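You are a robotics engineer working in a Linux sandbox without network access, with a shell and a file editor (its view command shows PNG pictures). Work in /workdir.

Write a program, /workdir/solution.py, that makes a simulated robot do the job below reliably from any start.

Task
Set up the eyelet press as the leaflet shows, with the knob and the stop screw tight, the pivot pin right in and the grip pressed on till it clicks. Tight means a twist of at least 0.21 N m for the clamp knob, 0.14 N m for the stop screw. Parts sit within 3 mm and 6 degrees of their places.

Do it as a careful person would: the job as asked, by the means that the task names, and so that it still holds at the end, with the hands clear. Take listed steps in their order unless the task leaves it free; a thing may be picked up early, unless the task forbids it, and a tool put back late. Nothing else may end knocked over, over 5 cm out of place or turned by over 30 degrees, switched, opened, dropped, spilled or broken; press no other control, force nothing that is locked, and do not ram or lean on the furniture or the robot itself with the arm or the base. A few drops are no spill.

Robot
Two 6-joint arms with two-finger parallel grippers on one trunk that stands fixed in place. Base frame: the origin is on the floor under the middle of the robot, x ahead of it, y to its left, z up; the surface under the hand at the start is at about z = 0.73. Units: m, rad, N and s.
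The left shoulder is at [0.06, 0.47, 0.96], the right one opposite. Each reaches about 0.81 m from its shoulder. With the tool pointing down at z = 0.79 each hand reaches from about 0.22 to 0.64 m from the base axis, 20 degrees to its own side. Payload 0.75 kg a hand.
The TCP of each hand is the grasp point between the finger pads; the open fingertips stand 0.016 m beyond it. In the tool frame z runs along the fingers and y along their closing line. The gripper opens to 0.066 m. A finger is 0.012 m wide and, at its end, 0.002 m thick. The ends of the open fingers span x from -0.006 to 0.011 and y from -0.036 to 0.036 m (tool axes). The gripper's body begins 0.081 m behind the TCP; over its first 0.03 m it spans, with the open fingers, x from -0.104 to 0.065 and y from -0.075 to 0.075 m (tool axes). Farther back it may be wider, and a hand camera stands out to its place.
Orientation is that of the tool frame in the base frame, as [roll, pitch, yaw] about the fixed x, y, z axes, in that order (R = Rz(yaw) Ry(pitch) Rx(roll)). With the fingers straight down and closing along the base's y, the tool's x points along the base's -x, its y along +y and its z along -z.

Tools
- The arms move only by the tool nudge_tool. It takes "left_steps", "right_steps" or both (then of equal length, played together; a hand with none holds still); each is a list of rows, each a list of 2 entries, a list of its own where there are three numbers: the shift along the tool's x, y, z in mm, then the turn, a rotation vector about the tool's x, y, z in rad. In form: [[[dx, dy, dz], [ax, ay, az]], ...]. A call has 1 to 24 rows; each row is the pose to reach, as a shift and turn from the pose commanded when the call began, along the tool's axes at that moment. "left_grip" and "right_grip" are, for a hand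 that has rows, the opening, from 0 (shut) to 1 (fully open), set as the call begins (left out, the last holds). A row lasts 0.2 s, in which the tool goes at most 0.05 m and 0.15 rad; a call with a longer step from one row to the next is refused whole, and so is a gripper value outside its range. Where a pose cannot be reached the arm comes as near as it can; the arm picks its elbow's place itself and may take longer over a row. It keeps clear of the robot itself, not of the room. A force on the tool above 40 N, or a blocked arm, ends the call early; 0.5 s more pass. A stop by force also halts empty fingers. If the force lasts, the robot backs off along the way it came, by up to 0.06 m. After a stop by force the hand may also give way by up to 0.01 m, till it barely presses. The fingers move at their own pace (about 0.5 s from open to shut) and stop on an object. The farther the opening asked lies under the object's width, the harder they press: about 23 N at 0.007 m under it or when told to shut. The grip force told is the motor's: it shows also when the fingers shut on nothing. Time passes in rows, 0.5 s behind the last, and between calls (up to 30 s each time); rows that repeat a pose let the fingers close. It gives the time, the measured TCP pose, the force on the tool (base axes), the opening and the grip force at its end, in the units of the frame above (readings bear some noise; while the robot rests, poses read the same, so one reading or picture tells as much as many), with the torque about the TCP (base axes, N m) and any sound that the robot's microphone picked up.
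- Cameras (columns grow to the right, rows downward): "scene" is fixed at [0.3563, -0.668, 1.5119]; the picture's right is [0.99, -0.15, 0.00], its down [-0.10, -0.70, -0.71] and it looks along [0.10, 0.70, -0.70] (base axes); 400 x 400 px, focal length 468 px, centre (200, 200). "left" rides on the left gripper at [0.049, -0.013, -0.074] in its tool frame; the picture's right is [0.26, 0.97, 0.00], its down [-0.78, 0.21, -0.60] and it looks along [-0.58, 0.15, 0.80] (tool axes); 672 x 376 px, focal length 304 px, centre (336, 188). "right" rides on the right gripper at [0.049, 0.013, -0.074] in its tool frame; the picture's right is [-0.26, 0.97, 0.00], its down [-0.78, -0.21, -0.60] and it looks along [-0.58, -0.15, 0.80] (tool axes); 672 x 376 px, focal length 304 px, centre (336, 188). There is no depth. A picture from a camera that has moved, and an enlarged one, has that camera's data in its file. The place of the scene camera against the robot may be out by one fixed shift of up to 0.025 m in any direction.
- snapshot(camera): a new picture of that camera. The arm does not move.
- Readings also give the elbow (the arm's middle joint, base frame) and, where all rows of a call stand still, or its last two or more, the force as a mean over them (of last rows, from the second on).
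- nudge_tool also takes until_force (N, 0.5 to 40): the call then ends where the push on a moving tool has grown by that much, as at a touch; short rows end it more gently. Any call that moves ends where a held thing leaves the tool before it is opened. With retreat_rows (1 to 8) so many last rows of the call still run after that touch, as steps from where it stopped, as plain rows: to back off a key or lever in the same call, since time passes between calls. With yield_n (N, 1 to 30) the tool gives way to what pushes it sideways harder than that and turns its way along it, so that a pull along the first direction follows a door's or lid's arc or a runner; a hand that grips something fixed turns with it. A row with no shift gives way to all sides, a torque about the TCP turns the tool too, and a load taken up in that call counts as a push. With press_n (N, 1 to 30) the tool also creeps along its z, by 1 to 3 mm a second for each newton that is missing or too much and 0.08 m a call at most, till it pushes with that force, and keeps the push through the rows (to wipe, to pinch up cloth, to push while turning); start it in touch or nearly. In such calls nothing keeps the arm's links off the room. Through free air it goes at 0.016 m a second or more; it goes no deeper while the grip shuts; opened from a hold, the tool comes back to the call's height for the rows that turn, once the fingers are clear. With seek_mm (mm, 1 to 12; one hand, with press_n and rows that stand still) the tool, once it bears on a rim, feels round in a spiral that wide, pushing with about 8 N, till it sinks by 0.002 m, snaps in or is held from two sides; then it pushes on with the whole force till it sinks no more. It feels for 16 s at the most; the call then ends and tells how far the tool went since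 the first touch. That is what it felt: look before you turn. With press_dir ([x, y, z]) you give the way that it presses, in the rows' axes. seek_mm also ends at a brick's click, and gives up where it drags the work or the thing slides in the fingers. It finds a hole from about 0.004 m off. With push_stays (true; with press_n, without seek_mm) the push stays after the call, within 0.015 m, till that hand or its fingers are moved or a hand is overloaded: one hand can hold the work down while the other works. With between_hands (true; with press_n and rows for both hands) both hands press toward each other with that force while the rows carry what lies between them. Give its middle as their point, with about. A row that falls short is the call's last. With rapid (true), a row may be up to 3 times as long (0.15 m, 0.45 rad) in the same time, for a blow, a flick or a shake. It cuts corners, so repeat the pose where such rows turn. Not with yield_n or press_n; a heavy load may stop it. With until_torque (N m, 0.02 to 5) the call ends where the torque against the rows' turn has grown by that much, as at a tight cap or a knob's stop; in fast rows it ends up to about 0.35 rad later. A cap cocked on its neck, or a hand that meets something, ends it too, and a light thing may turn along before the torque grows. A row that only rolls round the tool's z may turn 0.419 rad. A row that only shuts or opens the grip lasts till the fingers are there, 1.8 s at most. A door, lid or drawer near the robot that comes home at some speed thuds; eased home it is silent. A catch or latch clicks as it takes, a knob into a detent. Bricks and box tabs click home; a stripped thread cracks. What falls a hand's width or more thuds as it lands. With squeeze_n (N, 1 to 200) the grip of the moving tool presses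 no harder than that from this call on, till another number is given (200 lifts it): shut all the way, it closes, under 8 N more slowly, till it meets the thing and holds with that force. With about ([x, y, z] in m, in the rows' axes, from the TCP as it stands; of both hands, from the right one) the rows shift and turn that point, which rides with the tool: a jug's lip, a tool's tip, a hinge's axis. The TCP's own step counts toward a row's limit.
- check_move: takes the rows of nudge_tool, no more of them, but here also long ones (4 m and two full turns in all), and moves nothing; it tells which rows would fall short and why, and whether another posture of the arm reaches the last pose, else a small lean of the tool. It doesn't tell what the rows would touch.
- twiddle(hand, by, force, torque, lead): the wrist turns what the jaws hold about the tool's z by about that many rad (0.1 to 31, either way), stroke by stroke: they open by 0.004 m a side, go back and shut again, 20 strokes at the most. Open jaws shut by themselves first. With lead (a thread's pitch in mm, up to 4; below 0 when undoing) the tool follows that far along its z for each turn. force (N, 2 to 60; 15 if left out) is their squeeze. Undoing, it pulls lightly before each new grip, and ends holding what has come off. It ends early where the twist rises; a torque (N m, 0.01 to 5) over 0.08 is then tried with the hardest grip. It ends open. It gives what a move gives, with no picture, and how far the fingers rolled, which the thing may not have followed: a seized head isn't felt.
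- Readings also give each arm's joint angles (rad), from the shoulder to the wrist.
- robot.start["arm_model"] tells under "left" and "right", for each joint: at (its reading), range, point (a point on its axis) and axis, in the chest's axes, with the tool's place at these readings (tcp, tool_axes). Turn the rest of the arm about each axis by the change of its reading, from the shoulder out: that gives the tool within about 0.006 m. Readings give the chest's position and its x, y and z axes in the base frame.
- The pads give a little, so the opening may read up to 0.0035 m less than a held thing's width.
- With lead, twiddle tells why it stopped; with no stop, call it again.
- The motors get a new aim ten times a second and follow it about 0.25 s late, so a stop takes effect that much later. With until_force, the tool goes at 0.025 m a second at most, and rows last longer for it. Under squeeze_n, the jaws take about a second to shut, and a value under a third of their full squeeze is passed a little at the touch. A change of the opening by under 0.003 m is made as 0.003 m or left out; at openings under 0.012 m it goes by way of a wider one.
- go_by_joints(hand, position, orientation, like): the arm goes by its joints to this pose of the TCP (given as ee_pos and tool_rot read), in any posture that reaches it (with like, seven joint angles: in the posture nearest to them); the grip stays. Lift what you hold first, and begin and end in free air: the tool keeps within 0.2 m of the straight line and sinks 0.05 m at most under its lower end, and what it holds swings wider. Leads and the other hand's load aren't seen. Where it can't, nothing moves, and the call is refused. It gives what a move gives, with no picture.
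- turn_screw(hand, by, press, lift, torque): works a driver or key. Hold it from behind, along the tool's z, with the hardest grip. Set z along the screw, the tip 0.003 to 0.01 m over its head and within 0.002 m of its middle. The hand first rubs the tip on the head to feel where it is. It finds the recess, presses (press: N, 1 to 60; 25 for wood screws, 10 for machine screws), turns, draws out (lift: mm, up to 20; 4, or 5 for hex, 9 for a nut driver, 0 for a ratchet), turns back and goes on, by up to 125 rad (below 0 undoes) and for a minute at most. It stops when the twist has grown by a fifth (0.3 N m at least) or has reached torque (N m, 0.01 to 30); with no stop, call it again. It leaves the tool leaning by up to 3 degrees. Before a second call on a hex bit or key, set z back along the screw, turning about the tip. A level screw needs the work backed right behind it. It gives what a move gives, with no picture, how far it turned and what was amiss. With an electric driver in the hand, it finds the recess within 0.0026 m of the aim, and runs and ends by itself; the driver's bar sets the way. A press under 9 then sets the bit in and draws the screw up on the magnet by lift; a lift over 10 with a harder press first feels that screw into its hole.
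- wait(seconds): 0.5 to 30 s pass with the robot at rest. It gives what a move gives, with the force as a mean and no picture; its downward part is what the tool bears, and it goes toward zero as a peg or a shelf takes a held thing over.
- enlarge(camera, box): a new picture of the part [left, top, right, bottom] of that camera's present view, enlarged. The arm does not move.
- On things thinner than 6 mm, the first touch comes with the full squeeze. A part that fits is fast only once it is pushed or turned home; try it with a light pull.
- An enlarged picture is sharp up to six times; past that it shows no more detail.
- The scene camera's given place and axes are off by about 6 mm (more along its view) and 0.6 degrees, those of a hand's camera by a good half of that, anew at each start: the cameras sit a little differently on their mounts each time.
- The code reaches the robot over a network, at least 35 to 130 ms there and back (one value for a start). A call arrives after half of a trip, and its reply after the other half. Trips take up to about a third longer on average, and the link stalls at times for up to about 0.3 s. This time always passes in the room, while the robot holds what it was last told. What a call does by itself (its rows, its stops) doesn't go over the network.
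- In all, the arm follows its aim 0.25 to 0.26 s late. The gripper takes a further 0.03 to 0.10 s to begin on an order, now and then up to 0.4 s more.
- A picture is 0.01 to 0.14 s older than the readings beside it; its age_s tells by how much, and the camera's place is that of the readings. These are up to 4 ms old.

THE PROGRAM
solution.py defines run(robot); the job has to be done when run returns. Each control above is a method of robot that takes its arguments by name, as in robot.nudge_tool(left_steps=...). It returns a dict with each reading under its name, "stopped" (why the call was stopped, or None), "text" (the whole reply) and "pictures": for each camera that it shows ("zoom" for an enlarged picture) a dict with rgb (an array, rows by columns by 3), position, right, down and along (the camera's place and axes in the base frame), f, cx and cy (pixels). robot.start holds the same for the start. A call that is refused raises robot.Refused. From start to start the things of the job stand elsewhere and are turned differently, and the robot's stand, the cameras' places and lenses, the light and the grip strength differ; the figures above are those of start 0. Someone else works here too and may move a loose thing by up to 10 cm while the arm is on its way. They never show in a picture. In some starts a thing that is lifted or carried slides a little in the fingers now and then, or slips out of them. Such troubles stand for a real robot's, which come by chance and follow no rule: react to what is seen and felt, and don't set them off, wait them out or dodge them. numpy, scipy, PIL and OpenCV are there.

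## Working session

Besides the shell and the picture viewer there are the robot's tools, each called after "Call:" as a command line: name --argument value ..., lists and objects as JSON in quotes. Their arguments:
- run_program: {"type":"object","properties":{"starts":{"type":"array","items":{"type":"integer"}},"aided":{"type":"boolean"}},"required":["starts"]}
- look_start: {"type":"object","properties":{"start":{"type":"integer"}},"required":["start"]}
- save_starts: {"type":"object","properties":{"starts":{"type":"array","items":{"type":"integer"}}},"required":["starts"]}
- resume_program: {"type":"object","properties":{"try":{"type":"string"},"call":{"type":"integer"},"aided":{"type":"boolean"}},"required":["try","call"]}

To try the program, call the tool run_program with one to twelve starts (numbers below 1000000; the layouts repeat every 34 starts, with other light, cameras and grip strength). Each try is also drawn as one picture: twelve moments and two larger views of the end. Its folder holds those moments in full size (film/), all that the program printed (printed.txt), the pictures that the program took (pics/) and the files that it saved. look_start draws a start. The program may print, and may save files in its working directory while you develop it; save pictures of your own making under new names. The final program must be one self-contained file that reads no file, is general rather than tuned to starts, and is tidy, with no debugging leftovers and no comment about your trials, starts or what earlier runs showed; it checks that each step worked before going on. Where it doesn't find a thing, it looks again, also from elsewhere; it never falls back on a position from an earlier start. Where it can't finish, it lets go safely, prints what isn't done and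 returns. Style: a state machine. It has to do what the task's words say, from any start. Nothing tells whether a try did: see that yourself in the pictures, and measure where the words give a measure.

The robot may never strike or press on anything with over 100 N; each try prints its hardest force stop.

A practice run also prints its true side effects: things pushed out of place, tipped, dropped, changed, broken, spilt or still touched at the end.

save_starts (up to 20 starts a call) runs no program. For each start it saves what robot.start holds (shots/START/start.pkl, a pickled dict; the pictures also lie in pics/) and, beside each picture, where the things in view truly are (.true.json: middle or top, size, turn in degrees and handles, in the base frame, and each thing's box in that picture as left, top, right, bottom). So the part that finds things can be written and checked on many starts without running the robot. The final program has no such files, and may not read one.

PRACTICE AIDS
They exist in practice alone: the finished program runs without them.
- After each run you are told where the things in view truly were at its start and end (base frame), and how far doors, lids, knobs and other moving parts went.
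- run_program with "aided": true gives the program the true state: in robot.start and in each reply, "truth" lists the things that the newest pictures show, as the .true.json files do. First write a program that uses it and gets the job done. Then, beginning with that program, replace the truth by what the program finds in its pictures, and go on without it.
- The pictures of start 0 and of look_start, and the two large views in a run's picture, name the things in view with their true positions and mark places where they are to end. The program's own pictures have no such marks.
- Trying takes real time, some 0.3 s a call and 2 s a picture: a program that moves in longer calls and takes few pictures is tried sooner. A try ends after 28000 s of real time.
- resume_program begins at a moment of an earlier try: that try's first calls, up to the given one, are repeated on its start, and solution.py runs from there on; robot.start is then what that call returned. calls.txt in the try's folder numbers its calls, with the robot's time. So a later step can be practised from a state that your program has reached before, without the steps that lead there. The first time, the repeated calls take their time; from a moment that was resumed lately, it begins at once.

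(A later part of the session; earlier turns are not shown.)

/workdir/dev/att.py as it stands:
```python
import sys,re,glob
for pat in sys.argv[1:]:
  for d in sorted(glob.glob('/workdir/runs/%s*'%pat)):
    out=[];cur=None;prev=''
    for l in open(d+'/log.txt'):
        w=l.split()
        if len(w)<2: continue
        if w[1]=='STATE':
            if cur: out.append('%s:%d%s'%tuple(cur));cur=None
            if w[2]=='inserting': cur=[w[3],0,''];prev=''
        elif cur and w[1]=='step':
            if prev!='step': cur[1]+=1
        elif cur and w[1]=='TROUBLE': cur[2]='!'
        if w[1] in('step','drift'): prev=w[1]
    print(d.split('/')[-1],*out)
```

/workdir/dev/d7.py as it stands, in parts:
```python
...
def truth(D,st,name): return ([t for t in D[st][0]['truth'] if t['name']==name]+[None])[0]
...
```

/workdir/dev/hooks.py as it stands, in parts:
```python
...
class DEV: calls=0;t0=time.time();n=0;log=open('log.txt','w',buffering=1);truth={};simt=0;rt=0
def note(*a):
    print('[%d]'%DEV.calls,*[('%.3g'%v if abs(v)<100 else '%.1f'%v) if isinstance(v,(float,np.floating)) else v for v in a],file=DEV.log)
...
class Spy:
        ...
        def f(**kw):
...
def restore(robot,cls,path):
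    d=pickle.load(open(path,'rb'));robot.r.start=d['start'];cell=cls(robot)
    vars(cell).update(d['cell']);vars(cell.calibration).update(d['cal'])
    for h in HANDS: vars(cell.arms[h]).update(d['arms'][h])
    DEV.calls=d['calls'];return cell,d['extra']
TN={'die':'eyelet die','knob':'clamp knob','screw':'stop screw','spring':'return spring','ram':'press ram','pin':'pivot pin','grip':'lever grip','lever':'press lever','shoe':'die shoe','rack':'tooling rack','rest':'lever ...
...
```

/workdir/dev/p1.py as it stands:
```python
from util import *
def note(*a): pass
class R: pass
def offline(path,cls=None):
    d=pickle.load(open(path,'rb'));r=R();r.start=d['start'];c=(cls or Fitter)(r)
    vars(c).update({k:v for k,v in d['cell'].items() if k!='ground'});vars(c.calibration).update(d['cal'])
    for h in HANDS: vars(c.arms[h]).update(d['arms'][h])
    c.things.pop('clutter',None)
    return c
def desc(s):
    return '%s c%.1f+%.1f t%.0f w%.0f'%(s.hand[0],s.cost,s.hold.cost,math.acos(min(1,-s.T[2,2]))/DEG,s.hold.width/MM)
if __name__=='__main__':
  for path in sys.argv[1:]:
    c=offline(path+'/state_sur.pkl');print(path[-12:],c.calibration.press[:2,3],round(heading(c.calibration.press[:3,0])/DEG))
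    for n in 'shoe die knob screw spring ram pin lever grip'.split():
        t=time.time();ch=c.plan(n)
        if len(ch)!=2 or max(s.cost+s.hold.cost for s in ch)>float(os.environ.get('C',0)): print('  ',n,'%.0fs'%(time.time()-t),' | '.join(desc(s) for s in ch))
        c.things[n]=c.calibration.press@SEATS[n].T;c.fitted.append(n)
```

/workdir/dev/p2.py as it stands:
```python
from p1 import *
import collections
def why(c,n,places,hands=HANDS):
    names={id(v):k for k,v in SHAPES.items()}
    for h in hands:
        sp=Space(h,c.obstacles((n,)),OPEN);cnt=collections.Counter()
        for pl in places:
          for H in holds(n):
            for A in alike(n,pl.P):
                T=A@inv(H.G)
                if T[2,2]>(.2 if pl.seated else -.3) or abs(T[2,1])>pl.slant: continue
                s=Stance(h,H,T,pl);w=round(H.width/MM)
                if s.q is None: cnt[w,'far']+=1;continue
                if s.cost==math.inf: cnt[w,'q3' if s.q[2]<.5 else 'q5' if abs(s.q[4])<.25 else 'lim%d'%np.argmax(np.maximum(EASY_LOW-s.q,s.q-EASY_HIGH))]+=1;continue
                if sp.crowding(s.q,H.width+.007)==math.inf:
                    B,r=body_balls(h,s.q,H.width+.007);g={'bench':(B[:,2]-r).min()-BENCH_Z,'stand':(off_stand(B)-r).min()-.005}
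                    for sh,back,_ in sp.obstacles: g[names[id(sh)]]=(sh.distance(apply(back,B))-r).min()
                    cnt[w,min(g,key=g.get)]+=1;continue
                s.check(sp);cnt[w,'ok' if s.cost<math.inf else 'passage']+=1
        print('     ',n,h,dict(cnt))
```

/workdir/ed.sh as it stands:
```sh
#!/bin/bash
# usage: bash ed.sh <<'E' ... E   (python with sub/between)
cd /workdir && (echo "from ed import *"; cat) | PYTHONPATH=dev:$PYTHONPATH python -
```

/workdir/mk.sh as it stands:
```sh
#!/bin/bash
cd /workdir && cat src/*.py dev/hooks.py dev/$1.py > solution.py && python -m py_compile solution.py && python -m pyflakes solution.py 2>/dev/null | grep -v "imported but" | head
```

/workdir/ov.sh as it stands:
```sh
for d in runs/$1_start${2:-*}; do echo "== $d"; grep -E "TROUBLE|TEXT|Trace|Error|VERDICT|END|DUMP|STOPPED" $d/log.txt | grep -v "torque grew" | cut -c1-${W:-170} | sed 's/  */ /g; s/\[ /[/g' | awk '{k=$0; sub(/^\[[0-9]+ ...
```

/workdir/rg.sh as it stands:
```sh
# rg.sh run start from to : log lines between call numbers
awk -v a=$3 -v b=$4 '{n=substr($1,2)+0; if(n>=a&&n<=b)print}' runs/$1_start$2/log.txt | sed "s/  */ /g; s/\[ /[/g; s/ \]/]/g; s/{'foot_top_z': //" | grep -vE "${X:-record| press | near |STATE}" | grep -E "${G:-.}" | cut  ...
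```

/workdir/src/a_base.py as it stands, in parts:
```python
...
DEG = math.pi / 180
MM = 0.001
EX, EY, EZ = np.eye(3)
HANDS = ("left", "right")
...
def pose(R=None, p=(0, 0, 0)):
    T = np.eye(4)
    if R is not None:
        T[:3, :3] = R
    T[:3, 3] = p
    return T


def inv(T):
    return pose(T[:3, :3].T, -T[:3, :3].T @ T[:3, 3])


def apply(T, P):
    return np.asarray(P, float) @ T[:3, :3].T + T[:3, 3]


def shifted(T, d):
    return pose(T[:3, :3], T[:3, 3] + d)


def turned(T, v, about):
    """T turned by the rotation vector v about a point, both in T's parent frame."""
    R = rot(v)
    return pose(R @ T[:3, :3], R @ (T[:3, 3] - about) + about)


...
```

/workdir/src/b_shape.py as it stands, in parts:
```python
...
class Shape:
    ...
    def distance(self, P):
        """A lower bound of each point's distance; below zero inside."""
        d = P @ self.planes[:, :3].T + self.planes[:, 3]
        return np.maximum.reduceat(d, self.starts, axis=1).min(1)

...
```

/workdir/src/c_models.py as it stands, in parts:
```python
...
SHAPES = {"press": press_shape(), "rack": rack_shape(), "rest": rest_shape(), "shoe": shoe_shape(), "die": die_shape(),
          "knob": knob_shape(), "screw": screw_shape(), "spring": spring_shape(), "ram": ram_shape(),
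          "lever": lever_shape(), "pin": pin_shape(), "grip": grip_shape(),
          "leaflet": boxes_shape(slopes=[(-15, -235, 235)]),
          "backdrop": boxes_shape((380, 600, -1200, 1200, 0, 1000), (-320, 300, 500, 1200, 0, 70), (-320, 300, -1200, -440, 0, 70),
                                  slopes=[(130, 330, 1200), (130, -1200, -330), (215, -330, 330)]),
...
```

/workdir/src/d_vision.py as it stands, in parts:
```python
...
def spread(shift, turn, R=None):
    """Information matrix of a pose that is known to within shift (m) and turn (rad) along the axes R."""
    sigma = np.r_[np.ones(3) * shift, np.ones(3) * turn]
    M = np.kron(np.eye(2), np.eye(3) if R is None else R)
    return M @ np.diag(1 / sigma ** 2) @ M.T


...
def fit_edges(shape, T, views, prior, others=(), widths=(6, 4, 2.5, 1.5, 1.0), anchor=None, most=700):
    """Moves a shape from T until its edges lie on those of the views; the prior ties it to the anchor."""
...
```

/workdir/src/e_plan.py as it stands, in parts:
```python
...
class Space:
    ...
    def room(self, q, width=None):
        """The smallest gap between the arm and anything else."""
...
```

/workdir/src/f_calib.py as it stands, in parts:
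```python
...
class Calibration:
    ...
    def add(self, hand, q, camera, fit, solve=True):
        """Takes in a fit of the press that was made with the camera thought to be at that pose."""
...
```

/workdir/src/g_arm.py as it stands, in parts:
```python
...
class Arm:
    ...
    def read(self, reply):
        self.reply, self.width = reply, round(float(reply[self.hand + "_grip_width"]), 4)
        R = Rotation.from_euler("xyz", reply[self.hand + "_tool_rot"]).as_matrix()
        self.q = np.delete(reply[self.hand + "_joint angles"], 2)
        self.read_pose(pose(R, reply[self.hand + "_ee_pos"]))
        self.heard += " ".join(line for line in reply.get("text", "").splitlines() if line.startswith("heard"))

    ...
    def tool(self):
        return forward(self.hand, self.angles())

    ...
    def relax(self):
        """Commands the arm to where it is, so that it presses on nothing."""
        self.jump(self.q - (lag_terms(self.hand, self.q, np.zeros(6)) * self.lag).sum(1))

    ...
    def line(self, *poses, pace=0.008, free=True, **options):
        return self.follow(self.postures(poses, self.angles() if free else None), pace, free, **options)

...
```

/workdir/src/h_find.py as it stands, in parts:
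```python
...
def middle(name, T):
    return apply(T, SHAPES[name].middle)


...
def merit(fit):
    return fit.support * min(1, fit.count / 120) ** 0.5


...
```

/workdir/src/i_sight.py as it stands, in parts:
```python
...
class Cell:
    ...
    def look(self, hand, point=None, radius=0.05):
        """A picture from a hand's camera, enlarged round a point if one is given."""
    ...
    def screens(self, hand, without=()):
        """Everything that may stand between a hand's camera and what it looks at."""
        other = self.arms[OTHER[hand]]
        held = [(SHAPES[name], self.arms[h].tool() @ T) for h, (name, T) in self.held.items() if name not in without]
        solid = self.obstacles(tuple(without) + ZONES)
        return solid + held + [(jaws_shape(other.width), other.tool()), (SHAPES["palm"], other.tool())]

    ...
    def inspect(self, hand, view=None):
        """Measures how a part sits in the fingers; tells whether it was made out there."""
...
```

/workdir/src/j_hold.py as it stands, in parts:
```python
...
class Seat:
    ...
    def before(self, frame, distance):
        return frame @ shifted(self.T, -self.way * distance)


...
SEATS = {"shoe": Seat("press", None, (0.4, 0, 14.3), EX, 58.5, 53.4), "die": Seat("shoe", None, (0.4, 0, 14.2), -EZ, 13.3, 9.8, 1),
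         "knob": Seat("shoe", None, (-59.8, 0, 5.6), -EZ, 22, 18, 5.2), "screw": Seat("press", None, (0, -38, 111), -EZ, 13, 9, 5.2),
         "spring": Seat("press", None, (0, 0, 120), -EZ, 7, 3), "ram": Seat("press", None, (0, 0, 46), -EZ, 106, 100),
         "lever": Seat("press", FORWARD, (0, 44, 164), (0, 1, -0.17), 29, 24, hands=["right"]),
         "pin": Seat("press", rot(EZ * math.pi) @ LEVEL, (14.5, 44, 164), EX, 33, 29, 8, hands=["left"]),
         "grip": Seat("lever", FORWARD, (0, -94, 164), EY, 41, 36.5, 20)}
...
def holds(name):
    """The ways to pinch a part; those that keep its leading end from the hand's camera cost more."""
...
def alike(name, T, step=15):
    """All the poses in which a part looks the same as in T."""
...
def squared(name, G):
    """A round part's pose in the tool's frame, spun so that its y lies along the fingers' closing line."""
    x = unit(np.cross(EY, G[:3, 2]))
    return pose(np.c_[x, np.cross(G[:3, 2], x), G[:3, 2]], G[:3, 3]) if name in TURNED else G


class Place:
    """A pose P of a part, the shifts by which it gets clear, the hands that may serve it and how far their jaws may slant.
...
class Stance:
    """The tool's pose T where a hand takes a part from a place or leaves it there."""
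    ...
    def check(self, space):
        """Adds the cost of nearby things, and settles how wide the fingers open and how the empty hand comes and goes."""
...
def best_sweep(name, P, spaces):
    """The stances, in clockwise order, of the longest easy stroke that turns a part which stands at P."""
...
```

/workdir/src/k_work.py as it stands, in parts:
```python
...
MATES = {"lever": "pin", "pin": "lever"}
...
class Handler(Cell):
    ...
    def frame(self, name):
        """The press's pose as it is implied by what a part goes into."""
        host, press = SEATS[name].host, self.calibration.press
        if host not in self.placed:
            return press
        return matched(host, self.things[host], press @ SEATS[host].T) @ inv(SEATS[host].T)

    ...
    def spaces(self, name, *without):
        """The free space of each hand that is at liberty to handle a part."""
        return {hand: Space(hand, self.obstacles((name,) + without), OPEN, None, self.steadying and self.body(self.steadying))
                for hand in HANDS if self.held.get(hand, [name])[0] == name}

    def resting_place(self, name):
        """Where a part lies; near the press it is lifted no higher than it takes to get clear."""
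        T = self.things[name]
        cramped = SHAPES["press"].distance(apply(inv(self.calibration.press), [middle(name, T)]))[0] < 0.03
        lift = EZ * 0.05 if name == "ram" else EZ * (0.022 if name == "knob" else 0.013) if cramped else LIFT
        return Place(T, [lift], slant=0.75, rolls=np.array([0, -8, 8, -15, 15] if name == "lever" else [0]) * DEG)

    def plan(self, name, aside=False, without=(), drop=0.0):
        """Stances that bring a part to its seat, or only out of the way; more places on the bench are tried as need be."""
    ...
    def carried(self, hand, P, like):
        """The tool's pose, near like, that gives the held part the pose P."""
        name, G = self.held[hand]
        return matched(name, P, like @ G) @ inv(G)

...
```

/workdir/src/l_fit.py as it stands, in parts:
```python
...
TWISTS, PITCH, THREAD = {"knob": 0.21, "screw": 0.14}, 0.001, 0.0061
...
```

View /workdir/pics/m1.png

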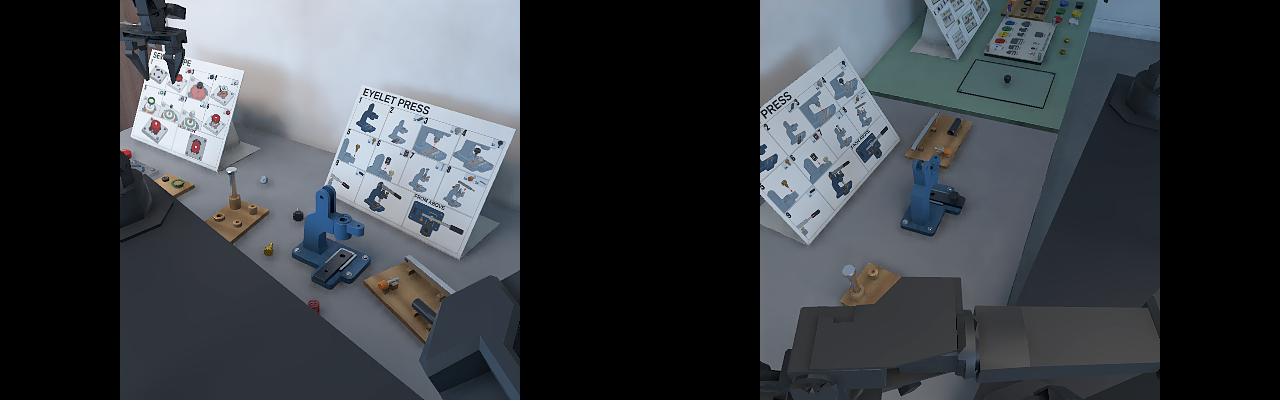

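```bash
cd /workdir && bash ed.sh <<'E'
sub('k_','''    def aimed(self, name, stance):''','''    def make_room(self, name):
        """Draws back the assumed backdrop where a part that lies close to it shows that there is more room."""
        zone = self.things["backdrop"]
        if name in self.things and SHAPES["backdrop"].distance(apply(inv(zone), [middle(name, self.things[name])]))[0] < 0.05:
            self.things["backdrop"] = zone @ pose(None, (0.025, 0, -0.012))

    def aimed(self, name, stance):''')
sub('n_','''            self.unwanted, self.booked = set(SEATS), {}
''','''            self.unwanted, self.booked = set(SEATS), {}
            self.make_room(self.moving)
''')
E
./mk.sh t10; cat > dev/p18.py <<'E'
from p2 import *
c=offline('runs/033_start17/state_end.pkl',Job)
for k in range(6):
    c.make_room('die');print(k,(inv(c.calibration.press)@c.things['backdrop'])[:3,3],len(c.plan('die')))
for s in (2,8,11,17):
  c=offline('runs/033_start%d/state_sur.pkl'%s,Job)
  for n in SEATS:
    if n in TWISTS:
        st=c.plan(n)[-1];sp=c.spaces(n)[st.hand];o=[]
        h=copy.copy(st.hold);h.slack,h.least=-.015,-.0003
        for a in (24,16,10,5):
            x=Stance(st.hand,h,turned(st.T,-EZ*a*DEG,st.place.P[:3,3]),st.place)
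            if x.cost<math.inf: x.check(sp)
            o.append(round(x.cost,1))
        print(s,n,desc(st),o)
    c.things[n]=c.calibration.press@SEATS[n].T;c.placed.add(n)
E
python dev/p18.py 2>&1 | cut -c1-150 | sed 's/np.float64//g'
```

```text
0 [ 0.03  0.   -0.01] 0
1 [ 0.05  0.   -0.02] 2
2 [ 0.08  0.   -0.04] 2
3 [ 0.08  0.   -0.04] 2
4 [ 0.08  0.   -0.04] 2
5 [ 0.08  0.   -0.04] 2
2 knob l c0.6+1.4 t50 w27 [(2.2), (1.2), (0.8), (0.6)]
2 screw l c9.8+4.6 t90 w21 [(inf), inf, inf, (inf)]
8 knob l c0.4+1.4 t50 w27 [(0.7), (0.6), (0.5), (0.5)]
8 screw l c0.4+1.4 t50 w21 [(2.8), (0.8), (0.6), (0.5)]
11 knob l c0.3+1.4 t50 w27 [(0.8), (0.8), (0.5), (0.3)]
11 screw l c0.8+2.2 t80 w21 [(1.0), (0.9), (0.8), (0.7)]
17 knob l c2.7+1.6 t60 w27 [(10.3), (6.0), (5.9), (5.9)]
17 screw l c1.0+2.2 t80 w21 [(1.6), (1.3), (1.2), (1.1)]
```

```bash
cd /workdir && cat > dev/p18.py <<'E'
from p2 import *
c=offline('runs/033_start2/state_sur.pkl',Job)
for n in SEATS:
    if n=='screw':
        print([desc(s) for s in c.plan(n)])
        seat=SEATS[n];f=c.frame(n);out=f[:3,:3]@seat.way*(seat.release-seat.entry);pl=Place(seat.before(f,seat.release),[out],slant=2,seated=True)
        why(c,n,[pl]);why(c,n,[c.resting_place(n)])
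        o=[]
        for h in HANDS:
          sp=c.spaces(n)[h]
          for H in holds(n):
            for A in alike(n,pl.P):
                s=Stance(h,H,A@inv(H.G),pl)
                if s.cost<9 and s.T[2,2]<.2: s.check(sp);o.append((s.cost+H.cost,desc(s)))
        print(sorted(o)[:6])
        sw=best_sweep(n,pl.P,c.spaces(n));print(len(sw),desc(sw[0]))
    c.things[n]=c.calibration.press@SEATS[n].T;c.placed.add(n)
E
python dev/p18.py 2>&1 | cut -c1-350 | sed 's/np.float64//g'
```

```text
['l c2.9+4.6 t0 w21', 'l c9.8+4.6 t90 w21']
      screw left {(21, 'far'): 1805, (21, 'q3'): 30, (21, 'lim1'): 67, (21, 'lim3'): 12, (21, 'press'): 72, (21, 'q5'): 12, (21, 'lim5'): 16, (21, 'ok'): 2, (10, 'far'): 96, (10, 'q3'): 4, (10, 'lim1'): 13, (10, 'lim3'): 4, (10, 'press'): 2, (10, 'lim5'): 1}
      screw right {(21, 'far'): 1500, (21, 'lim1'): 16, (21, 'shoe'): 4, (21, 'lever'): 32, (21, 'lim3'): 4, (21, 'rest'): 4, (21, 'press'): 3, (21, 'ok'): 385, (21, 'q5'): 16, (21, 'lim5'): 32, (21, 'q3'): 20, (10, 'far'): 80, (10, 'lim1'): 10, (10, 'bench'): 2, (10, 'rest'): 8, (10, 'lim3'): 2, (10, 'press'): 3, (10, 'lever'): 10, (10, 'ok'): 3, 
      screw left {(21, 'lim1'): 80, (21, 'bench'): 44, (21, 'far'): 174, (21, 'rack'): 223, (21, 'ram'): 139, (21, 'q3'): 18, (21, 'q5'): 16, (21, 'ok'): 37, (21, 'lim5'): 44, (21, 'spring'): 1, (10, 'lim1'): 7, (10, 'bench'): 7, (10, 'far'): 24, (10, 'ram'): 37, (10, 'rack'): 33, (10, 'q3'): 3, (10, 'q5'): 2, (10, 'lim5'): 5}
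      screw right {(21, 'far'): 776, (10, 'far'): 118}
[((0.31035445482538476), 'r c0.1+0.2 t30 w21'), ((0.3131490780614335), 'r c0.1+0.2 t30 w21'), ((0.4481252917209745), 'r c0.1+0.3 t40 w21'), ((0.4492551079739938), 'r c0.1+0.3 t40 w21'), ((0.4796283854031063), 'r c0.3+0.2 t30 w21'), ((0.4951475352578487), 'r c0.3+0.2 t30 w21')]
13 r c0.5+0.3 t40 w21
```

```bash
cd /workdir && bash ed.sh <<'E'
sub('j_','''    The rolls are the angles by which closing jaws may turn the part about its length.
''','''    The rolls are the angles by which closing jaws may turn the part about its length, and turn is how far it is to be screwed in.
''')
sub('j_','''settles=None, rival=None, rolls=(0,)):
        self.P, self.exits, self.hands, self.slant, self.rival, self.rolls = P, exits, hands, slant, rival, rolls
        self.seated, self.goal, self.settles = seated, goal or seated, settles or self''','''settles=None, rival=None, rolls=(0,), turn=0):
        self.P, self.exits, self.hands, self.slant, self.rival, self.rolls = P, exits, hands, slant, rival, rolls
        self.seated, self.goal, self.settles, self.turn = seated, goal or seated, settles or self, turn''')
sub('j_','''    def passage(self, space, shifts, width):''','''    def screwed(self, angle):
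        """The stance after the part has been turned clockwise."""
        return Stance(self.hand, self.hold, turned(self.T, -EZ * angle, self.place.P[:3, 3]), self.place)

    def passage(self, space, shifts, width):''')
sub('j_','''            extra += (coming + self.passage(space, shifts, self.hold.width)) / 2
        self.cost += extra
''','''            extra += (coming + self.passage(space, shifts, self.hold.width)) / 2
            if self.place.turn:
                extra += self.screwed(self.place.turn).passage(space, stops[:1], self.opening) / 2
        self.cost += extra
        if self.place.seated:
            self.cost += max(self.cost - 5, 0)
''')
sub('l_','''after = Stance(hand, stance.hold, turned(stance.T, -EZ * angle * DEG, stance.place.P[:3, 3]), stance.place)''','''after = stance.screwed(angle * DEG)''')
sub('l_','(24, 16, 10, 5)','(24, 15, 8)')
sub('k_','''slant=2, seated=True, rival=self.booked.get(MATES.get(name))))''','''slant=2, seated=True, rival=self.booked.get(MATES.get(name)), turn=8 * DEG * (name in TWISTS)))''')
sub('l_','''# The least twist that counts as tight, the threads' pitch, and how far above its seat a thread catches.
TWISTS, PITCH, THREAD = {"knob": 0.21, "screw": 0.14}, 0.001, 0.0061
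''','')
sub('k_','''# The tilts in which''','''# The least twist that counts as tight, the threads' pitch, and how far above its seat a thread catches.
TWISTS, PITCH, THREAD = {"knob": 0.21, "screw": 0.14}, 0.001, 0.0061
# The tilts in which''')
E
./mk.sh t10; cat dev/p13.py | head -20; C=6 python dev/p13.py 033_start2 033_start8 033_start17 033_start11 2>&1 | cut -c1-170
```

```text
from p2 import *
for path in sys.argv[1:]:
    c=offline('runs/%s/state_sur.pkl'%path,Job);c.placed=set();print(path,c.calibration.press[:2,3],round(heading(c.calibration.press[:3,0])/DEG))
    for n in 'shoe die knob screw spring ram pin lever grip'.split():
        if n in os.environ.get('N',n):
            t=time.time();ch=c.plan(n)
            if len(ch)!=2 or max(s.cost+s.hold.cost for s in ch)>float(os.environ.get('C',0)): print('  ',n,' | '.join(desc(s) for s in ch))
        c.things[n]=c.calibration.press@SEATS[n].T;c.placed.add(n)
        if n=='pin': del c.things[n];c.placed.remove(n)
033_start2 [ 0.58 -0.03] 11
   shoe l c1.9+5.2 t0 w30 | l c1.9+5.2 t0 w30 | r c1.9+1.5 t40 w30 | r c1.8+1.5 t40 w30
   die r c1.7+2.0 t55 w22 | r c5.1+2.0 t55 w22
   knob l c2.3+11.3 t40 w5 | l c0.8+11.3 t40 w5 | l c1.1+1.4 t40 w27 | l c0.6+1.4 t50 w27
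   screw l c3.9+1.4 t40 w21 | l c1.9+1.4 t40 w21 | r c1.8+1.4 t40 w21 | r c0.4+1.4 t50 w21
   ram l c0.3+1.4 t50 w26 | l c0.8+1.4 t36 w26 | r c0.7+1.4 t36 w26 | r c1.7+1.4 t50 w26
   pin r c1.3+0.9 t10 w18 | r c1.2+0.9 t5 w18 | l c1.2+0.9 t5 w18 | l c0.3+0.9 t46 w18
   lever r c0.1+1.3 t0 w12 | r c8.3+1.3 t52 w12 | r c2.9+2.3 t0 w15 | r c7.2+2.3 t90 w15
033_start8 [0.5  0.02] 7
   die l c0.8+2.0 t55 w22 | l c4.4+2.0 t55 w22
   knob l c0.9+3.4 t20 w27 | l c0.4+3.4 t20 w27 | l c1.0+1.4 t40 w27 | l c0.5+1.4 t50 w27
   screw l c2.1+9.3 t50 w10 | l c1.9+9.3 t40 w10 | l c2.0+1.4 t40 w21 | l c0.5+1.4 t50 w21
   spring l c0.5+0.0 t0 w22 | l c0.3+0.0 t0 w22 | r c0.3+1.1 t30 w22 | r c1.0+1.1 t30 w22
   ram l c0.0+5.0 t20 w26 | l c4.4+5.0 t20 w26
   pin r c1.3+0.9 t10 w18 | r c1.3+0.9 t5 w18 | l c1.3+0.9 t5 w18 | l c0.2+0.9 t18 w18
033_start17 [0.38 0.12] 12
   shoe l c3.7+1.2 t10 w30 | l c6.8+1.2 t10 w30
   die l c2.5+2.0 t55 w22 | l c4.4+2.0 t55 w22
   knob l c0.5+2.6 t0 w27 | l c0.3+2.6 t0 w27 | l c1.4+1.2 t50 w27 | l c0.3+1.2 t40 w27
   pin l c4.1+2.4 t20 w18 | l c0.2+2.4 t20 w18
033_start11 [0.45 0.09] 9
   die l c3.2+1.9 t50 w22 | l c4.4+1.9 t50 w22
```

Call:
run_program --starts '[17,2,8,9]' --aided true

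```text
start 17: the program ran to its end; ended at 1695 s after 601 calls; force stops 0; side effects: none; picture: runs/035_start17/film.png
truly, at the start (base frame, m): die shoe middle [0.242, 0.116, 0.735], turned 52.0 degrees; eyelet die middle [0.419, 0.479, 0.742], turned -79.0 degrees; return spring middle [0.24, 0.051, 0.743], turned -115.0 degrees; press ram middle [0.329, 0.451, 0.797], turned -72.0 degrees; press lever middle [0.452, -0.078, 0.762], turned 134.0 degrees; pivot pin middle [0.39, -0.009, 0.755], turned -101.0 degrees; clamp knob middle [0.426, 0.317, 0.744], turned 51.0 degrees; stop screw middle [0.291, 0.256, 0.741], turned 36.0 degrees; lever grip middle [0.374, -0.113, 0.759], turned -101.0 degrees; lever rest middle [0.411, -0.075, 0.742], turned -101.0 degrees; tooling rack middle [0.279, 0.405, 0.752], turned -72.0 degrees; eyelet press leaflet middle [0.663, 0.163, 0.863], turned -87.0 degrees
truly, at the end (base frame, m): die shoe middle [0.348, 0.108, 0.749], turned -78.0 degrees; eyelet die middle [0.381, 0.114, 0.756], turned -131.0 degrees; return spring middle [0.38, 0.114, 0.863], turned 175.0 degrees; press ram middle [0.38, 0.115, 0.831], turned -150.0 degrees; press lever middle [0.388, 0.076, 0.894], turned 105.0 degrees; pivot pin middle [0.362, 0.156, 0.894], turned -78.0 degrees; clamp knob middle [0.321, 0.102, 0.755], turned -154.0 degrees; stop screw middle [0.388, 0.077, 0.858], turned -155.0 degrees; lever grip middle [0.407, -0.011, 0.892], turned 15.0 degrees; brake ring middle [0.273, 0.649, 0.751], turned -78.0 degrees; small parts board middle [0.24, 0.668, 0.741], turned -78.0 degrees; spring drum middle [0.262, 0.701, 0.746], turned -78.0 degrees; tooling rack middle [0.279, 0.405, 0.752], turned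 -72.0 degrees; board cover middle [0.453, -0.463, 0.743], turned 12.0 degrees
The press is set up.

start 2: the program ran to its end; ended at 1082 s after 390 calls; force stops 0; side effects: none; picture: runs/035_start2/film.png
truly, at the start (base frame, m): die shoe middle [0.395, 0.303, 0.735], turned 63.0 degrees; eyelet die middle [0.383, -0.019, 0.742], turned -58.0 degrees; return spring middle [0.363, 0.175, 0.743], turned -22.0 degrees; press ram middle [0.552, 0.246, 0.797], turned -79.0 degrees; press lever middle [0.532, -0.195, 0.762], turned 171.0 degrees; pivot pin middle [0.441, -0.177, 0.755], turned -64.0 degrees; clamp knob middle [0.624, 0.227, 0.744], turned 103.0 degrees; stop screw middle [0.509, 0.218, 0.753], turned -23.0 degrees; lever grip middle [0.49, -0.27, 0.759], turned -65.0 degrees; tooling rack middle [0.496, 0.207, 0.752], turned -79.0 degrees; lever rest middle [0.497, -0.216, 0.742], turned -64.0 degrees; rewind button middle [0.425, 0.488, 0.747], turned -79.0 degrees
truly, at the end (base frame, m): die shoe middle [0.553, -0.042, 0.749], turned -79.0 degrees; eyelet die middle [0.694, 0.043, 0.741], turned -16.0 degrees; return spring middle [0.363, 0.175, 0.743], turned -22.0 degrees; press ram middle [0.552, 0.246, 0.797], turned -79.0 degrees; press lever middle [0.532, -0.195, 0.762], turned 171.0 degrees; pivot pin middle [0.441, -0.177, 0.755], turned -64.0 degrees; clamp knob middle [0.526, -0.047, 0.755], turned 151.0 degrees; stop screw middle [0.509, 0.218, 0.753], turned -23.0 degrees; lever grip middle [0.49, -0.27, 0.759], turned -65.0 degrees; rewind button middle [0.425, 0.488, 0.747], turned -79.0 degrees; spring drum middle [0.472, 0.552, 0.746], turned -79.0 degrees; small parts board middle [0.45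, 0.519, 0.741], turned -79.0 degrees; brake ring middle [0.482, 0.5, 0.751], turned -79.0 degrees; lower tape shell middle [0.337, 0.775, 0.74], turned -99.0 degrees
Not fitted, or not confirmed: die, screw, spring, ram, lever, pin, grip

start 8: the program ran to its end; ended at 517 s after 182 calls; force stops 0; side effects: none; picture: runs/035_start8/film.png
truly, at the start (base frame, m): die shoe middle [0.341, -0.14, 0.735], turned 31.0 degrees; eyelet die middle [0.367, 0.142, 0.742], turned -7.0 degrees; return spring middle [0.271, 0.296, 0.743], turned -27.0 degrees; press ram middle [0.492, 0.338, 0.797], turned -90.0 degrees; press lever middle [0.62, -0.186, 0.762], turned 150.0 degrees; pivot pin middle [0.542, -0.138, 0.755], turned -85.0 degrees; clamp knob middle [0.466, 0.166, 0.744], turned 113.0 degrees; stop screw middle [0.417, 0.395, 0.746], turned 93.0 degrees; lever grip middle [0.555, -0.242, 0.759], turned -85.0 degrees; tooling rack middle [0.43, 0.31, 0.752], turned -90.0 degrees
truly, at the end (base frame, m): die shoe middle [0.456, 0.017, 0.749], turned -83.0 degrees; eyelet die middle [0.387, 0.136, 0.742], turned 175.0 degrees; press ram middle [0.492, 0.338, 0.797], turned -90.0 degrees; press lever middle [0.62, -0.186, 0.762], turned 150.0 degrees; pivot pin middle [0.542, -0.138, 0.755], turned -85.0 degrees; clamp knob middle [0.466, 0.166, 0.744], turned 113.0 degrees; lever grip middle [0.555, -0.242, 0.759], turned -85.0 degrees; board cover middle [0.515, -0.56, 0.743], turned 7.0 degrees
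Not fitted, or not confirmed: die, knob, screw, spring, ram, lever, pin, grip

start 9: the program ran to its end; ended at 2516 s after 909 calls; force stops 0; side effects: none; picture: runs/035_start9/film.png
truly, at the start (base frame, m): die shoe middle [0.238, 0.01, 0.735], turned 156.0 degrees; eyelet die middle [0.466, 0.291, 0.742], turned -6.0 degrees; return spring middle [0.336, -0.07, 0.757], turned -78.0 degrees; press ram middle [0.345, 0.283, 0.797], turned -76.0 degrees; press lever middle [0.431, -0.247, 0.762], turned 149.0 degrees; pivot pin middle [0.353, -0.197, 0.755], turned -86.0 degrees; clamp knob middle [0.356, 0.179, 0.744], turned -144.0 degrees; stop screw middle [0.333, 0.086, 0.741], turned -108.0 degrees; lever grip middle [0.364, -0.301, 0.759], turned -86.0 degrees; lever rest middle [0.391, -0.254, 0.742], turned -86.0 degrees; tooling rack middle [0.291, 0.241, 0.752], turned -76.0 degrees
truly, at the end (base frame, m): die shoe middle [0.355, -0.063, 0.749], turned -89.0 degrees; eyelet die middle [0.388, -0.062, 0.756], turned -34.0 degrees; press ram middle [0.388, -0.062, 0.831], turned -146.0 degrees; press lever middle [0.388, -0.102, 0.894], turned 94.0 degrees; pivot pin middle [0.378, -0.018, 0.894], turned -89.0 degrees; clamp knob middle [0.328, -0.064, 0.755], turned 104.0 degrees; stop screw middle [0.389, -0.1, 0.858], turned 164.0 degrees; lever grip middle [0.389, -0.19, 0.892], turned 3.0 degrees; rewind button middle [0.32, 0.481, 0.747], turned -89.0 degrees; spring drum middle [0.377, 0.536, 0.746], turned -89.0 degrees; small parts board middle [0.349, 0.507, 0.741], turned -89.0 degrees; brake ring middle [0.378, 0.483, 0.751], turned -89.0 degrees; board cover middle [0.357, -0.643, 0.743], turned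 1.0 degrees; lower tape shell middle [0.281, 0.779, 0.74], turned -109.0 degrees; sewing tape leaflet middle [0.599, 0.683, 0.863], turned -89.0 degrees
The press is set up.
```

```bash
cd /workdir && W=130 bash ov.sh 035 | grep -v "DUMP\|arm was stopped"; python dev/att.py 035 | cut -c1-200
```

```text
== runs/035_start17
[287] TROUBLE the screw is not where it was 
[319] TROUBLE the left arm cannot follow a line 
[565] TEXT ['heard: snap']
[601] VERDICT shoe [-1 -2 -1] die [-1 -3 -1] knob [-2 -2 -1] screw [-1 -2 0] spring [-1 -2 -1] ram [-1 -1 -1] lever [-1 -2 -1] pi
[601] END t 1585.6 {'shoe': 0.25, 'die': 0.25, 'knob': 0.25, 'screw': 2.5, 'spring': 0.25, 'ram': 0.25, 'lever': 0.5, 'grip': 0.25
== runs/035_start2
[377] TROUBLE the die is not in its seat 
[388] TROUBLE there is no way to handle the die 
   (x13)
[390] VERDICT shoe [3 -3 -1] die [125 53 -15] knob [3 -3 -1] screw [-23 298 -105] spring [-174 246 -121] ram [25 280 -35] l
[390] END t 1082.3 {'shoe': 0.5, 'die': 14.25, 'knob': 0.5}
== runs/035_start8
[127] STOPPED nudge_tool stopped in row 6 (right hand): the held thing left the tool; the commanded pose is now the measured one
[141] TROUBLE there is no way to handle the die 
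   (x13)
[182] VERDICT shoe [-8 -2 0] die [-95 125 -14] knob [47 145 -11] screw [-33 416 -112] spring [-190 298 -120] ram [35 312 -34
[182] END t 343.1 {'shoe': 0.25, 'die': 14.25}
== runs/035_start9
[416] TROUBLE the die is not in its seat 
[852] TEXT ['heard: snap']
[909] VERDICT shoe [0 3 0] die [0 4 0] knob [0 3 0] screw [1 4 0] spring [0 4 0] ram [0 4 0] lever [0 3 0] pin [0 4 0] grip [0 2
[909] END t 2493.4 {'shoe': 0.75, 'die': 1.75, 'knob': 0.5, 'screw': 0.25, 'spring': 0.5, 'ram': 0.5, 'lever': 1.0, 'grip': 0.25}
035_start17 shoe:1 die:1 knob:1 screw:1 spring:1 ram:1 lever:1 pin:2 grip:1
035_start2 shoe:1 die:1 knob:1
035_start8 shoe:1 die:0!
035_start9 shoe:1 die:1 knob:1 die:1 screw:1 spring:1 ram:1 lever:1 pin:1 grip:1
```

```bash
cd /workdir && for s in 2 9; do echo == $s; awk '/PLAN knob/{f=1} f&&/TROUBLE the die/{print;exit} f' runs/035_start$s/log.txt | grep -E "step|MOVED (die|shoe)|seated (shoe|knob)|stroke|poke" | sed "s/  */ /g; s/\[ /[/g; s/ \]/]/g" | cut -c1-110 | awk '/stroke/{n++; if(n>3 && $3>0.6 && !m){next}} {m=0} /MOVED/{m=1} {print}' ; done; grep -h "die.*MOVED\|MOVED die" runs/030_start17/log.txt | cut -c1-100
```

```text
== 2
[229] step 13.5 0 18.5 [-0.21 -1.09 -0.]
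[230] step 13.5 4 8.23 [-1.82 1.12 0.]
[231] step 8.35 0 8.46 [-1.08 -0.74 -0.]
[232] MOVED die by [76.77 54.36 -13.] tilt 0 146 since 231
[232] step 3.2 0 6.91 [0.2 -0.33 -0.]
[233] MOVED die by [46.27 2.22 -2.] tilt 146 60 since 232
[234] step 4.3 0 7.11 [0.38 0.3 0.]
[235] step 10.7 0 7.35 [-0.45 1.2 0.]
[237] step 7.11 0 6.62 [0.28 -0.07 -0.]
[244] seated shoe 0.841 481 [0.06 -0.06 -0.2] [-0.06 0.07 0.] 0.797
[244] seated knob 0.813 494 [-0.15 0. 6.54] [0.29 -0.19 -0.] 0.907
[252] stroke 6.1 24 24 26.6 0.206 0.2 [-13.8, -21.2, 4.3]
[256] stroke 5.85 24 24 26.6 0.292 0.24 [-17.6, -23.2, 5.6]
[260] stroke 5.6 24 24 26.6 0.128 0.12 [-14.7, -19.6, 5.8]
[340] stroke 0.6 24 24 26.3 0.187 0.16 [-16.5, -22.4, 5.5]
[344] stroke 0.35 24 24 26.3 0.539 0.53 [-8.9, -11.8, 5.3]
[348] stroke 0.1 24 24 26.3 0.523 0.53 [-16.0, -21.5, 4.5]
[352] stroke 0 24 24 26.3 0.377 0.37 [-16.1, -23.3, 6.2]
[361] seated shoe 0.79 511 [0.03 -0.22 -0.43] [-0.11 0.06 0.] 0.799
[361] seated knob 0.755 417 [-0.04 -0.25 0.54] [0.1 -0.02 -0.] 0.902
[365] seated shoe 0.862 231 [0.04 0.32 0.05] [-0.24 -0.04 0.] 0.818
[371] seated shoe 0.9 249 [-0.82 -0.58 0.22] [0.14 0.06 -0.] 0.858
[377] seated shoe 0.812 328 [-0.32 0.17 -0.18] [-0.21 0.07 0.] 0.842
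== 9
[244] step 13.5 0 13.9 [0.73 1.54 -0.]
[245] MOVED die by [42.03 -65.63 -8.] tilt 0 22 since 244
[245] step 8.35 0 8.58 [0.27 -0.12 -0.]
[246] MOVED die by [26.52 34.61 -7.] tilt 22 90 since 245
[246] step 3.2 0 7.68 [0.07 -0.39 0.]
[249] step 4.3 0 7.5 [-0.48 -0.87 0.]
[250] step 11.1 0 7.74 [-0.76 0.21 0.]
[252] step 7.5 0 6.62 [-0.27 -0.41 0.]
[259] seated shoe 0.767 523 [-0.57 -0.16 -0.36] [-0.16 0. 0.] 0.722
[259] seated knob 0.697 473 [0.42 -0.52 6.49] [0.16 0.06 -0.] 0.852
[269] stroke 6.1 22 22 26.5 0.157 0.14 [-2.2, -7.2, 5.8]
[273] stroke 5.87 22 22 26.5 0.0766 0.06 [-2.2, -5.5, 5.5]
[277] stroke 5.64 22 22 26.5 0.276 0.23 [-5.9, -17.8, 5.3]
[365] stroke 0.6 22 22 26.5 0.139 0.1 [-5.2, -10.7, 6.8]
[369] stroke 0.371 22 22 26.1 0.309 0.25 [-7.0, -17.8, 6.3]
[373] stroke 0.142 22 22 26.1 0.433 0.45 [-5.4, -18.9, 6.1]
[377] stroke 0 22 22 26.5 0.432 0.41 [-2.9, -7.8, 5.3]
[381] stroke 0 22 22 26.5 0.499 0.5 [-5.3, -18.3, 7.0]
[385] stroke 0 22 22 26.5 0.655 0.62 [-6.5, -16.3, 5.4]
[389] stroke 0 22 22 26.5 0.539 0.53 [-6.6, -19.1, 7.1]
[399] seated shoe 0.737 453 [-0.43 0.11 -0.09] [-0.02 0.03 0.] 0.714
[399] seated knob 0.731 450 [0.22 -0.5 0.46] [0.29 -0.05 -0.] 0.858
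[403] seated shoe 0.781 330 [-1.41 0.44 0.26] [-0.22 0.03 0.] 0.76
[410] seated shoe 0.887 276 [-1.29 -0.53 0.35] [0.17 0.04 -0.] 0.887
[416] seated shoe 0.849 219 [-0.16 0.28 0.04] [-0.16 -0.04 0.] 0.651
```

```bash
cd /workdir && grep -h -B1 -A1 "MOVED die" runs/033_start8/log.txt | grep -E "MOVED|step" | sed "s/  */ /g" | cut -c1-100 | head -12; grep -h -A1 "MOVED die" runs/033_start2/log.txt | grep -E "MOVED|step" | sed "s/  */ /g" | cut -c1-90 | sed -n 7,30p;  grep -E "^ *(244|245|246)\b" runs/035_start9/calls.txt | cut -c1-900
```

```text
[448] step 8.35 0 9.34 [ 0.07 -1.41 -0. ]
[449] MOVED die by [ 29.6 -75.4 -15. ] tilt 0 60 since 448
[449] step 3.2 0 7.22 [ 0.96 -0.17 0. ]
[450] MOVED die by [ 5.09 -30.9 -1. ] tilt 60 60 since 449
[451] step 11.1 0 12.4 [0.26 0.28 0. ]
[382] step 3.2 0 6.22 [ 0.87 -0.26 0. ]
[394] MOVED die by [-1.96 0.38 0. ] tilt 22 22 since 393
[394] step 13.5 4 6.87 [-1.56 -0.15 0. ]
[399] MOVED die by [-1.96 0.38 0. ] tilt 21 21 since 398
[399] step 11.1 0 10.1 [-0.32 -0.06 0. ]
[418] MOVED die by [ 2.94 -0.58 0. ] tilt 21 21 since 417
[544] MOVED die by [ 1.96 -0.38 0. ] tilt 21 22 since 543
[544] step 8.35 0 8.85 [0.73 1.42 0. ]
[606] MOVED die by [2.15 0.6 0. ] tilt 21 22 since 605
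[606] step 3.2 0 6.87 [0.65 1. 0. ]
[636] MOVED die by [2.16 0.6 0. ] tilt 21 24 since 635
[636] step 3.2 0 6.81 [0.51 0.23 0. ]
[684] MOVED die by [ 2.75 -1.56 0. ] tilt 23 35 since 683
[684] step 3.2 0 6.51 [0.73 0.27 0. ]
[742] MOVED die by [2.16 0.59 0. ] tilt 35 34 since 741
[742] step 3.2 0 6.95 [1.39 0.79 0. ]
[865] MOVED die by [-2.16 -0.59 0. ] tilt 34 33 since 864
[865] step 3.2 4 5.31 [ 0.57 -1.39 -0. ]
[900] MOVED die by [2.16 0.59 0. ] tilt 34 35 since 899
[900] step 3.2 0 7 [0.67 0.62 0. ]
[1620] MOVED die by [-1.96 0.39 0. ] tilt 34 34 since 1619
[1629] MOVED die by [3.14 0.4 0. ] tilt 34 35 since 1628
[1629] step 3.2 0 7.53 [2.3 0.62 0. ]
[1631] MOVED die by [-1.96 0.39 0. ] tilt 35 34 since 1630
244 561.4 s nudge_tool
245 563.2 s nudge_tool
246 565.0 s nudge_tool
```

```bash
cd /workdir && G="PLAN|drift|near" X=zzz bash rg.sh 035 9 228 244 | cut -c1-120; cat > dev/t12.py <<'E'
def run(robot):
    robot=Spy(robot);now=robot.start
    c,_=restore(robot,Job,'/workdir/runs/035_start9/state_end.pkl');DEV.cell=c;DEV.calls=244
    for a in c.arms.values(): a.read(now)
    h=min(HANDS,key=lambda h:c.arms[h].width);a=c.arms[h];a.opening=a.told=0;a.relax()
    for n in 'knob screw spring ram lever pin grip'.split(): c.things.pop(n);c.placed.discard(n)
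    F=c.calibration.press;R=F[:3,:3];seat=SEATS['knob']
    c.held[h]=('knob',squared('knob',inv(a.tool())@seat.before(F,0.0139)))
    for k in range(3): c.inspect(h)
    T0=a.tool()
    def goal(x,y,d): return shifted(c.carried(h,seat.before(F,d*MM),T0),R@(x*MM,y*MM,0))
    def st(tag):
        p=(apply(inv(F),(a.tool()@c.held[h][1])[:3,3])-seat.T[:3,3])/MM;t=DEV.truth.get(TN['die'],{});s=DEV.truth.get(TN['shoe'],{})
        note(tag,np.round(p,1),'die',t.get('yaw'),t.get('tilt'),'kt',DEV.truth.get(TN['knob'],{}).get('tilt'))
        return t.get('tilt',0)>5
    def shoe():
        v=[c.look(h),c.look(h,apply(F,(-0.03,0,0.02)),0.06)]
        o=c.screens(h,['shoe']);S=F@SEATS['shoe'].T
        f=fit_edges(SHAPES['shoe'],S,v,spread((.003,.001,.0005),(.005,.005,.02),R),o,(6,4,3,2,1.3))
        g=fit_edges(SHAPES['press'],F,v[1:],spread(.002,.005),c.screens(h,['press']),(4,3,2,1.3))
        X=inv(g.T)@f.T;note('   SHOE hole',np.round(apply(X,(-.06,0,0))[:2]/MM+(60,0),2),'nose',np.round(X[:2,3]/MM,2),merit(f))
    st('start');shoe()
    for x,y in ((0,0),(-1.2,0),(0,1),(0,-1),(-2,0),(0,1.6),(0,-1.6),(0,2.2),(0,-2.2)):
        for k in range(2): a.line(goal(x,y,11.5),free=False,pace=.003)
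        st('AIM %s %s'%(x,y));shoe()
        for d in (10,9.3,8.6,7.9,7,5):
            a.line(goal(x,y,d),free=False,pace=.003)
            if st('  d%s'%d): shoe();return
        shoe()
        a.line(turned(goal(x,y,6),EZ*3*DEG,apply(F,seat.T[:3,3])),free=False);a.line(turned(goal(x,y,11.5),EZ*3*DEG,apply(F,seat.T[:3,3])),free=False,pace=.003)
E
./mk.sh t12
```

```text
[235] PLAN knob l c1.6+0.0 t50
[242] near left shoe 0.827 209 [-0.67 0.09 0.71] [0.58 0.3 0.4]
[242] near left knob 0.664 406 [-0.07 -0.03 0.] [0.48 0.28 0.3]
[242] drift [-0.29 -0.03 0.5] off [-0.53 -0.42 0.]
```

Call:
resume_program --try "035_start9" --call 244 --aided true

```text
start 9: the program ran to its end; ended at 647 s after 73 calls; force stops 0; side effects: ep knob is still touched; picture: runs/036_start9/film.png
truly, at the start (base frame, m): die shoe middle [0.238, 0.01, 0.735], turned 156.0 degrees; eyelet die middle [0.466, 0.291, 0.742], turned -6.0 degrees; return spring middle [0.336, -0.07, 0.757], turned -78.0 degrees; press ram middle [0.345, 0.283, 0.797], turned -76.0 degrees; press lever middle [0.431, -0.247, 0.762], turned 149.0 degrees; pivot pin middle [0.353, -0.197, 0.755], turned -86.0 degrees; clamp knob middle [0.356, 0.179, 0.744], turned -144.0 degrees; stop screw middle [0.333, 0.086, 0.741], turned -108.0 degrees; lever grip middle [0.364, -0.301, 0.759], turned -86.0 degrees; lever rest middle [0.391, -0.254, 0.742], turned -86.0 degrees; tooling rack middle [0.291, 0.241, 0.752], turned -76.0 degrees
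truly, at the end (base frame, m): die shoe middle [0.355, -0.063, 0.749], turned -89.0 degrees; eyelet die middle [0.48, -0.052, 0.749], turned 39.0 degrees; return spring middle [0.469, 0.204, 0.743], turned -132.0 degrees; press ram middle [0.345, 0.283, 0.797], turned -76.0 degrees; press lever middle [0.431, -0.247, 0.762], turned 149.0 degrees; pivot pin middle [0.353, -0.197, 0.755], turned -86.0 degrees; clamp knob middle [0.328, -0.063, 0.762], turned 109.0 degrees; lever grip middle [0.364, -0.301, 0.759], turned -86.0 degrees; lever rest middle [0.391, -0.254, 0.742], turned -86.0 degrees; tooling rack middle [0.291, 0.241, 0.752], turned -76.0 degrees; eyelet press leaflet middle [0.669, 0.016, 0.863], turned -90.0 degrees; board cover middle [0.357, -0.643, 0.743], turned 1.0 degrees
```

```bash
cd /workdir && bash rg.sh 036 9 0 999 | cut -d' ' -f2- | awk '/^d[0-9]/{printf "%s | ", $0; next} {print}' | sed 's/ die / /g; s/ kt / k/g' | cut -c1-330
```

```text
inspect knob 0.718 244 [0.51 0.73 -0.39] [0.37 -0.15 -0.43] 26.5
inspect knob 0.743 240 [-0.1 0.02 0.12] [0.01 -0.08 -0.02] 26.5
inspect knob 0.739 240 [0.06 -0. -0.07] [-0.02 -0.08 0.02] 26.5
start [0.1 0.7 13.2] 76 0 k0
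SHOE hole [-0.49 1.16] nose [-0.49 0.76] 0.745
AIM 0 0 [-0.9 0.8 11.6] 76 0 k1
SHOE hole [-0.36 1.12] nose [-0.37 0.57] 0.754
d10 [-0.7 0.8 10.6] 76 0 k1 | d9.3 [-0.6 0.9 9.8] 76 0 k1 | d8.6 [-0.8 0.9 9.] 76 0 k1 | d7.9 [-0.8 0.9 9.] 76 0 k1 | d7 [-1.2 0.2 7.7] 77 0 k0 | d5 [-1. -0. 7.7] 77 0 k0 | SHOE hole [0.35 -0.09] nose [0.35 0.36] 0.722
AIM -1.2 0 [-1.4 0.6 11.8] 77 0 k0
SHOE hole [-0.04 0.1] nose [-0.04 0.39] 0.759
d10 [-1.5 0.5 9.4] 77 0 k3 | d9.3 [-1.5 0.6 9.] 77 0 k3 | d8.6 [-1.7 0.8 8.7] 77 0 k3 | d7.9 [-1.7 0.8 8.6] 77 0 k3 | d7 [-1.7 0.8 8.3] 77 0 k3 | d5 [-1.6 0.3 8.3] 77 0 k2 | SHOE hole [0.24 0.11] nose [0.24 0.3] 0.727
AIM 0 1 [-1.1 1.3 11.2] 77 0 k2
SHOE hole [-0.11 0.15] nose [-0.11 0.49] 0.793
d10 [-1.4 0.8 9.6] 77 0 k3 | d9.3 [-1.4 0.8 9.6] 77 0 k3 | d8.6 [-1.4 0.9 9.3] 77 0 k3 | d7.9 [-1.4 1. 9.1] 77 0 k3 | d7 [-1.6 1.2 8.5] 77 0 k3 | d5 [-1.1 0.6 8.4] 77 0 k3 | SHOE hole [-0.09 0.35] nose [-0.09 0.66] 0.774
AIM 0 -1 [-1. 0.1 10.9] 77 0 k2
SHOE hole [0.22 -0.25] nose [0.22 0.34] 0.773
d10 [-1.4 0.2 8.4] 77 0 k0 | d9.3 [-1.4 0.2 8.4] 77 0 k0 | d8.6 [-1.4 0.2 8.4] 77 0 k0 | d7.9 [-1.4 0.2 8.4] 77 0 k0 | d7 [-1.4 0.2 8.3] 77 0 k0 | d5 [-1.1 -0.2 8.2] 77 0 k0 | SHOE hole [0. 0.12] nose [-0. 0.66] 0.776
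AIM -2 0 [-1.8 0.7 12.4] 77 0 k1
SHOE hole [-0.63 0.73] nose [-0.64 0.74] 0.782
d10 [-1.9 1.3 10.2] 76 0 k0 | d9.3 [-1.9 1.3 10.2] 76 0 k0 | d8.6 [-1.9 1.3 10.2] 76 0 k0 | d7.9 [-1.9 1.2 10.2] 76 0 k0 | MOVED by [31.05 3.56 32.] tilt 0 119 since 314
d7 [-1.7 1. 8.8] 130.0 119 k1 | MOVED by [31.07 4.56 -40.] tilt 119 129 since 315
MOVED by [24.04 2.66 -4.] tilt 129 25 since 316
SHOE hole [0.17 0.57] nose [0.17 0.63] 0.729
```

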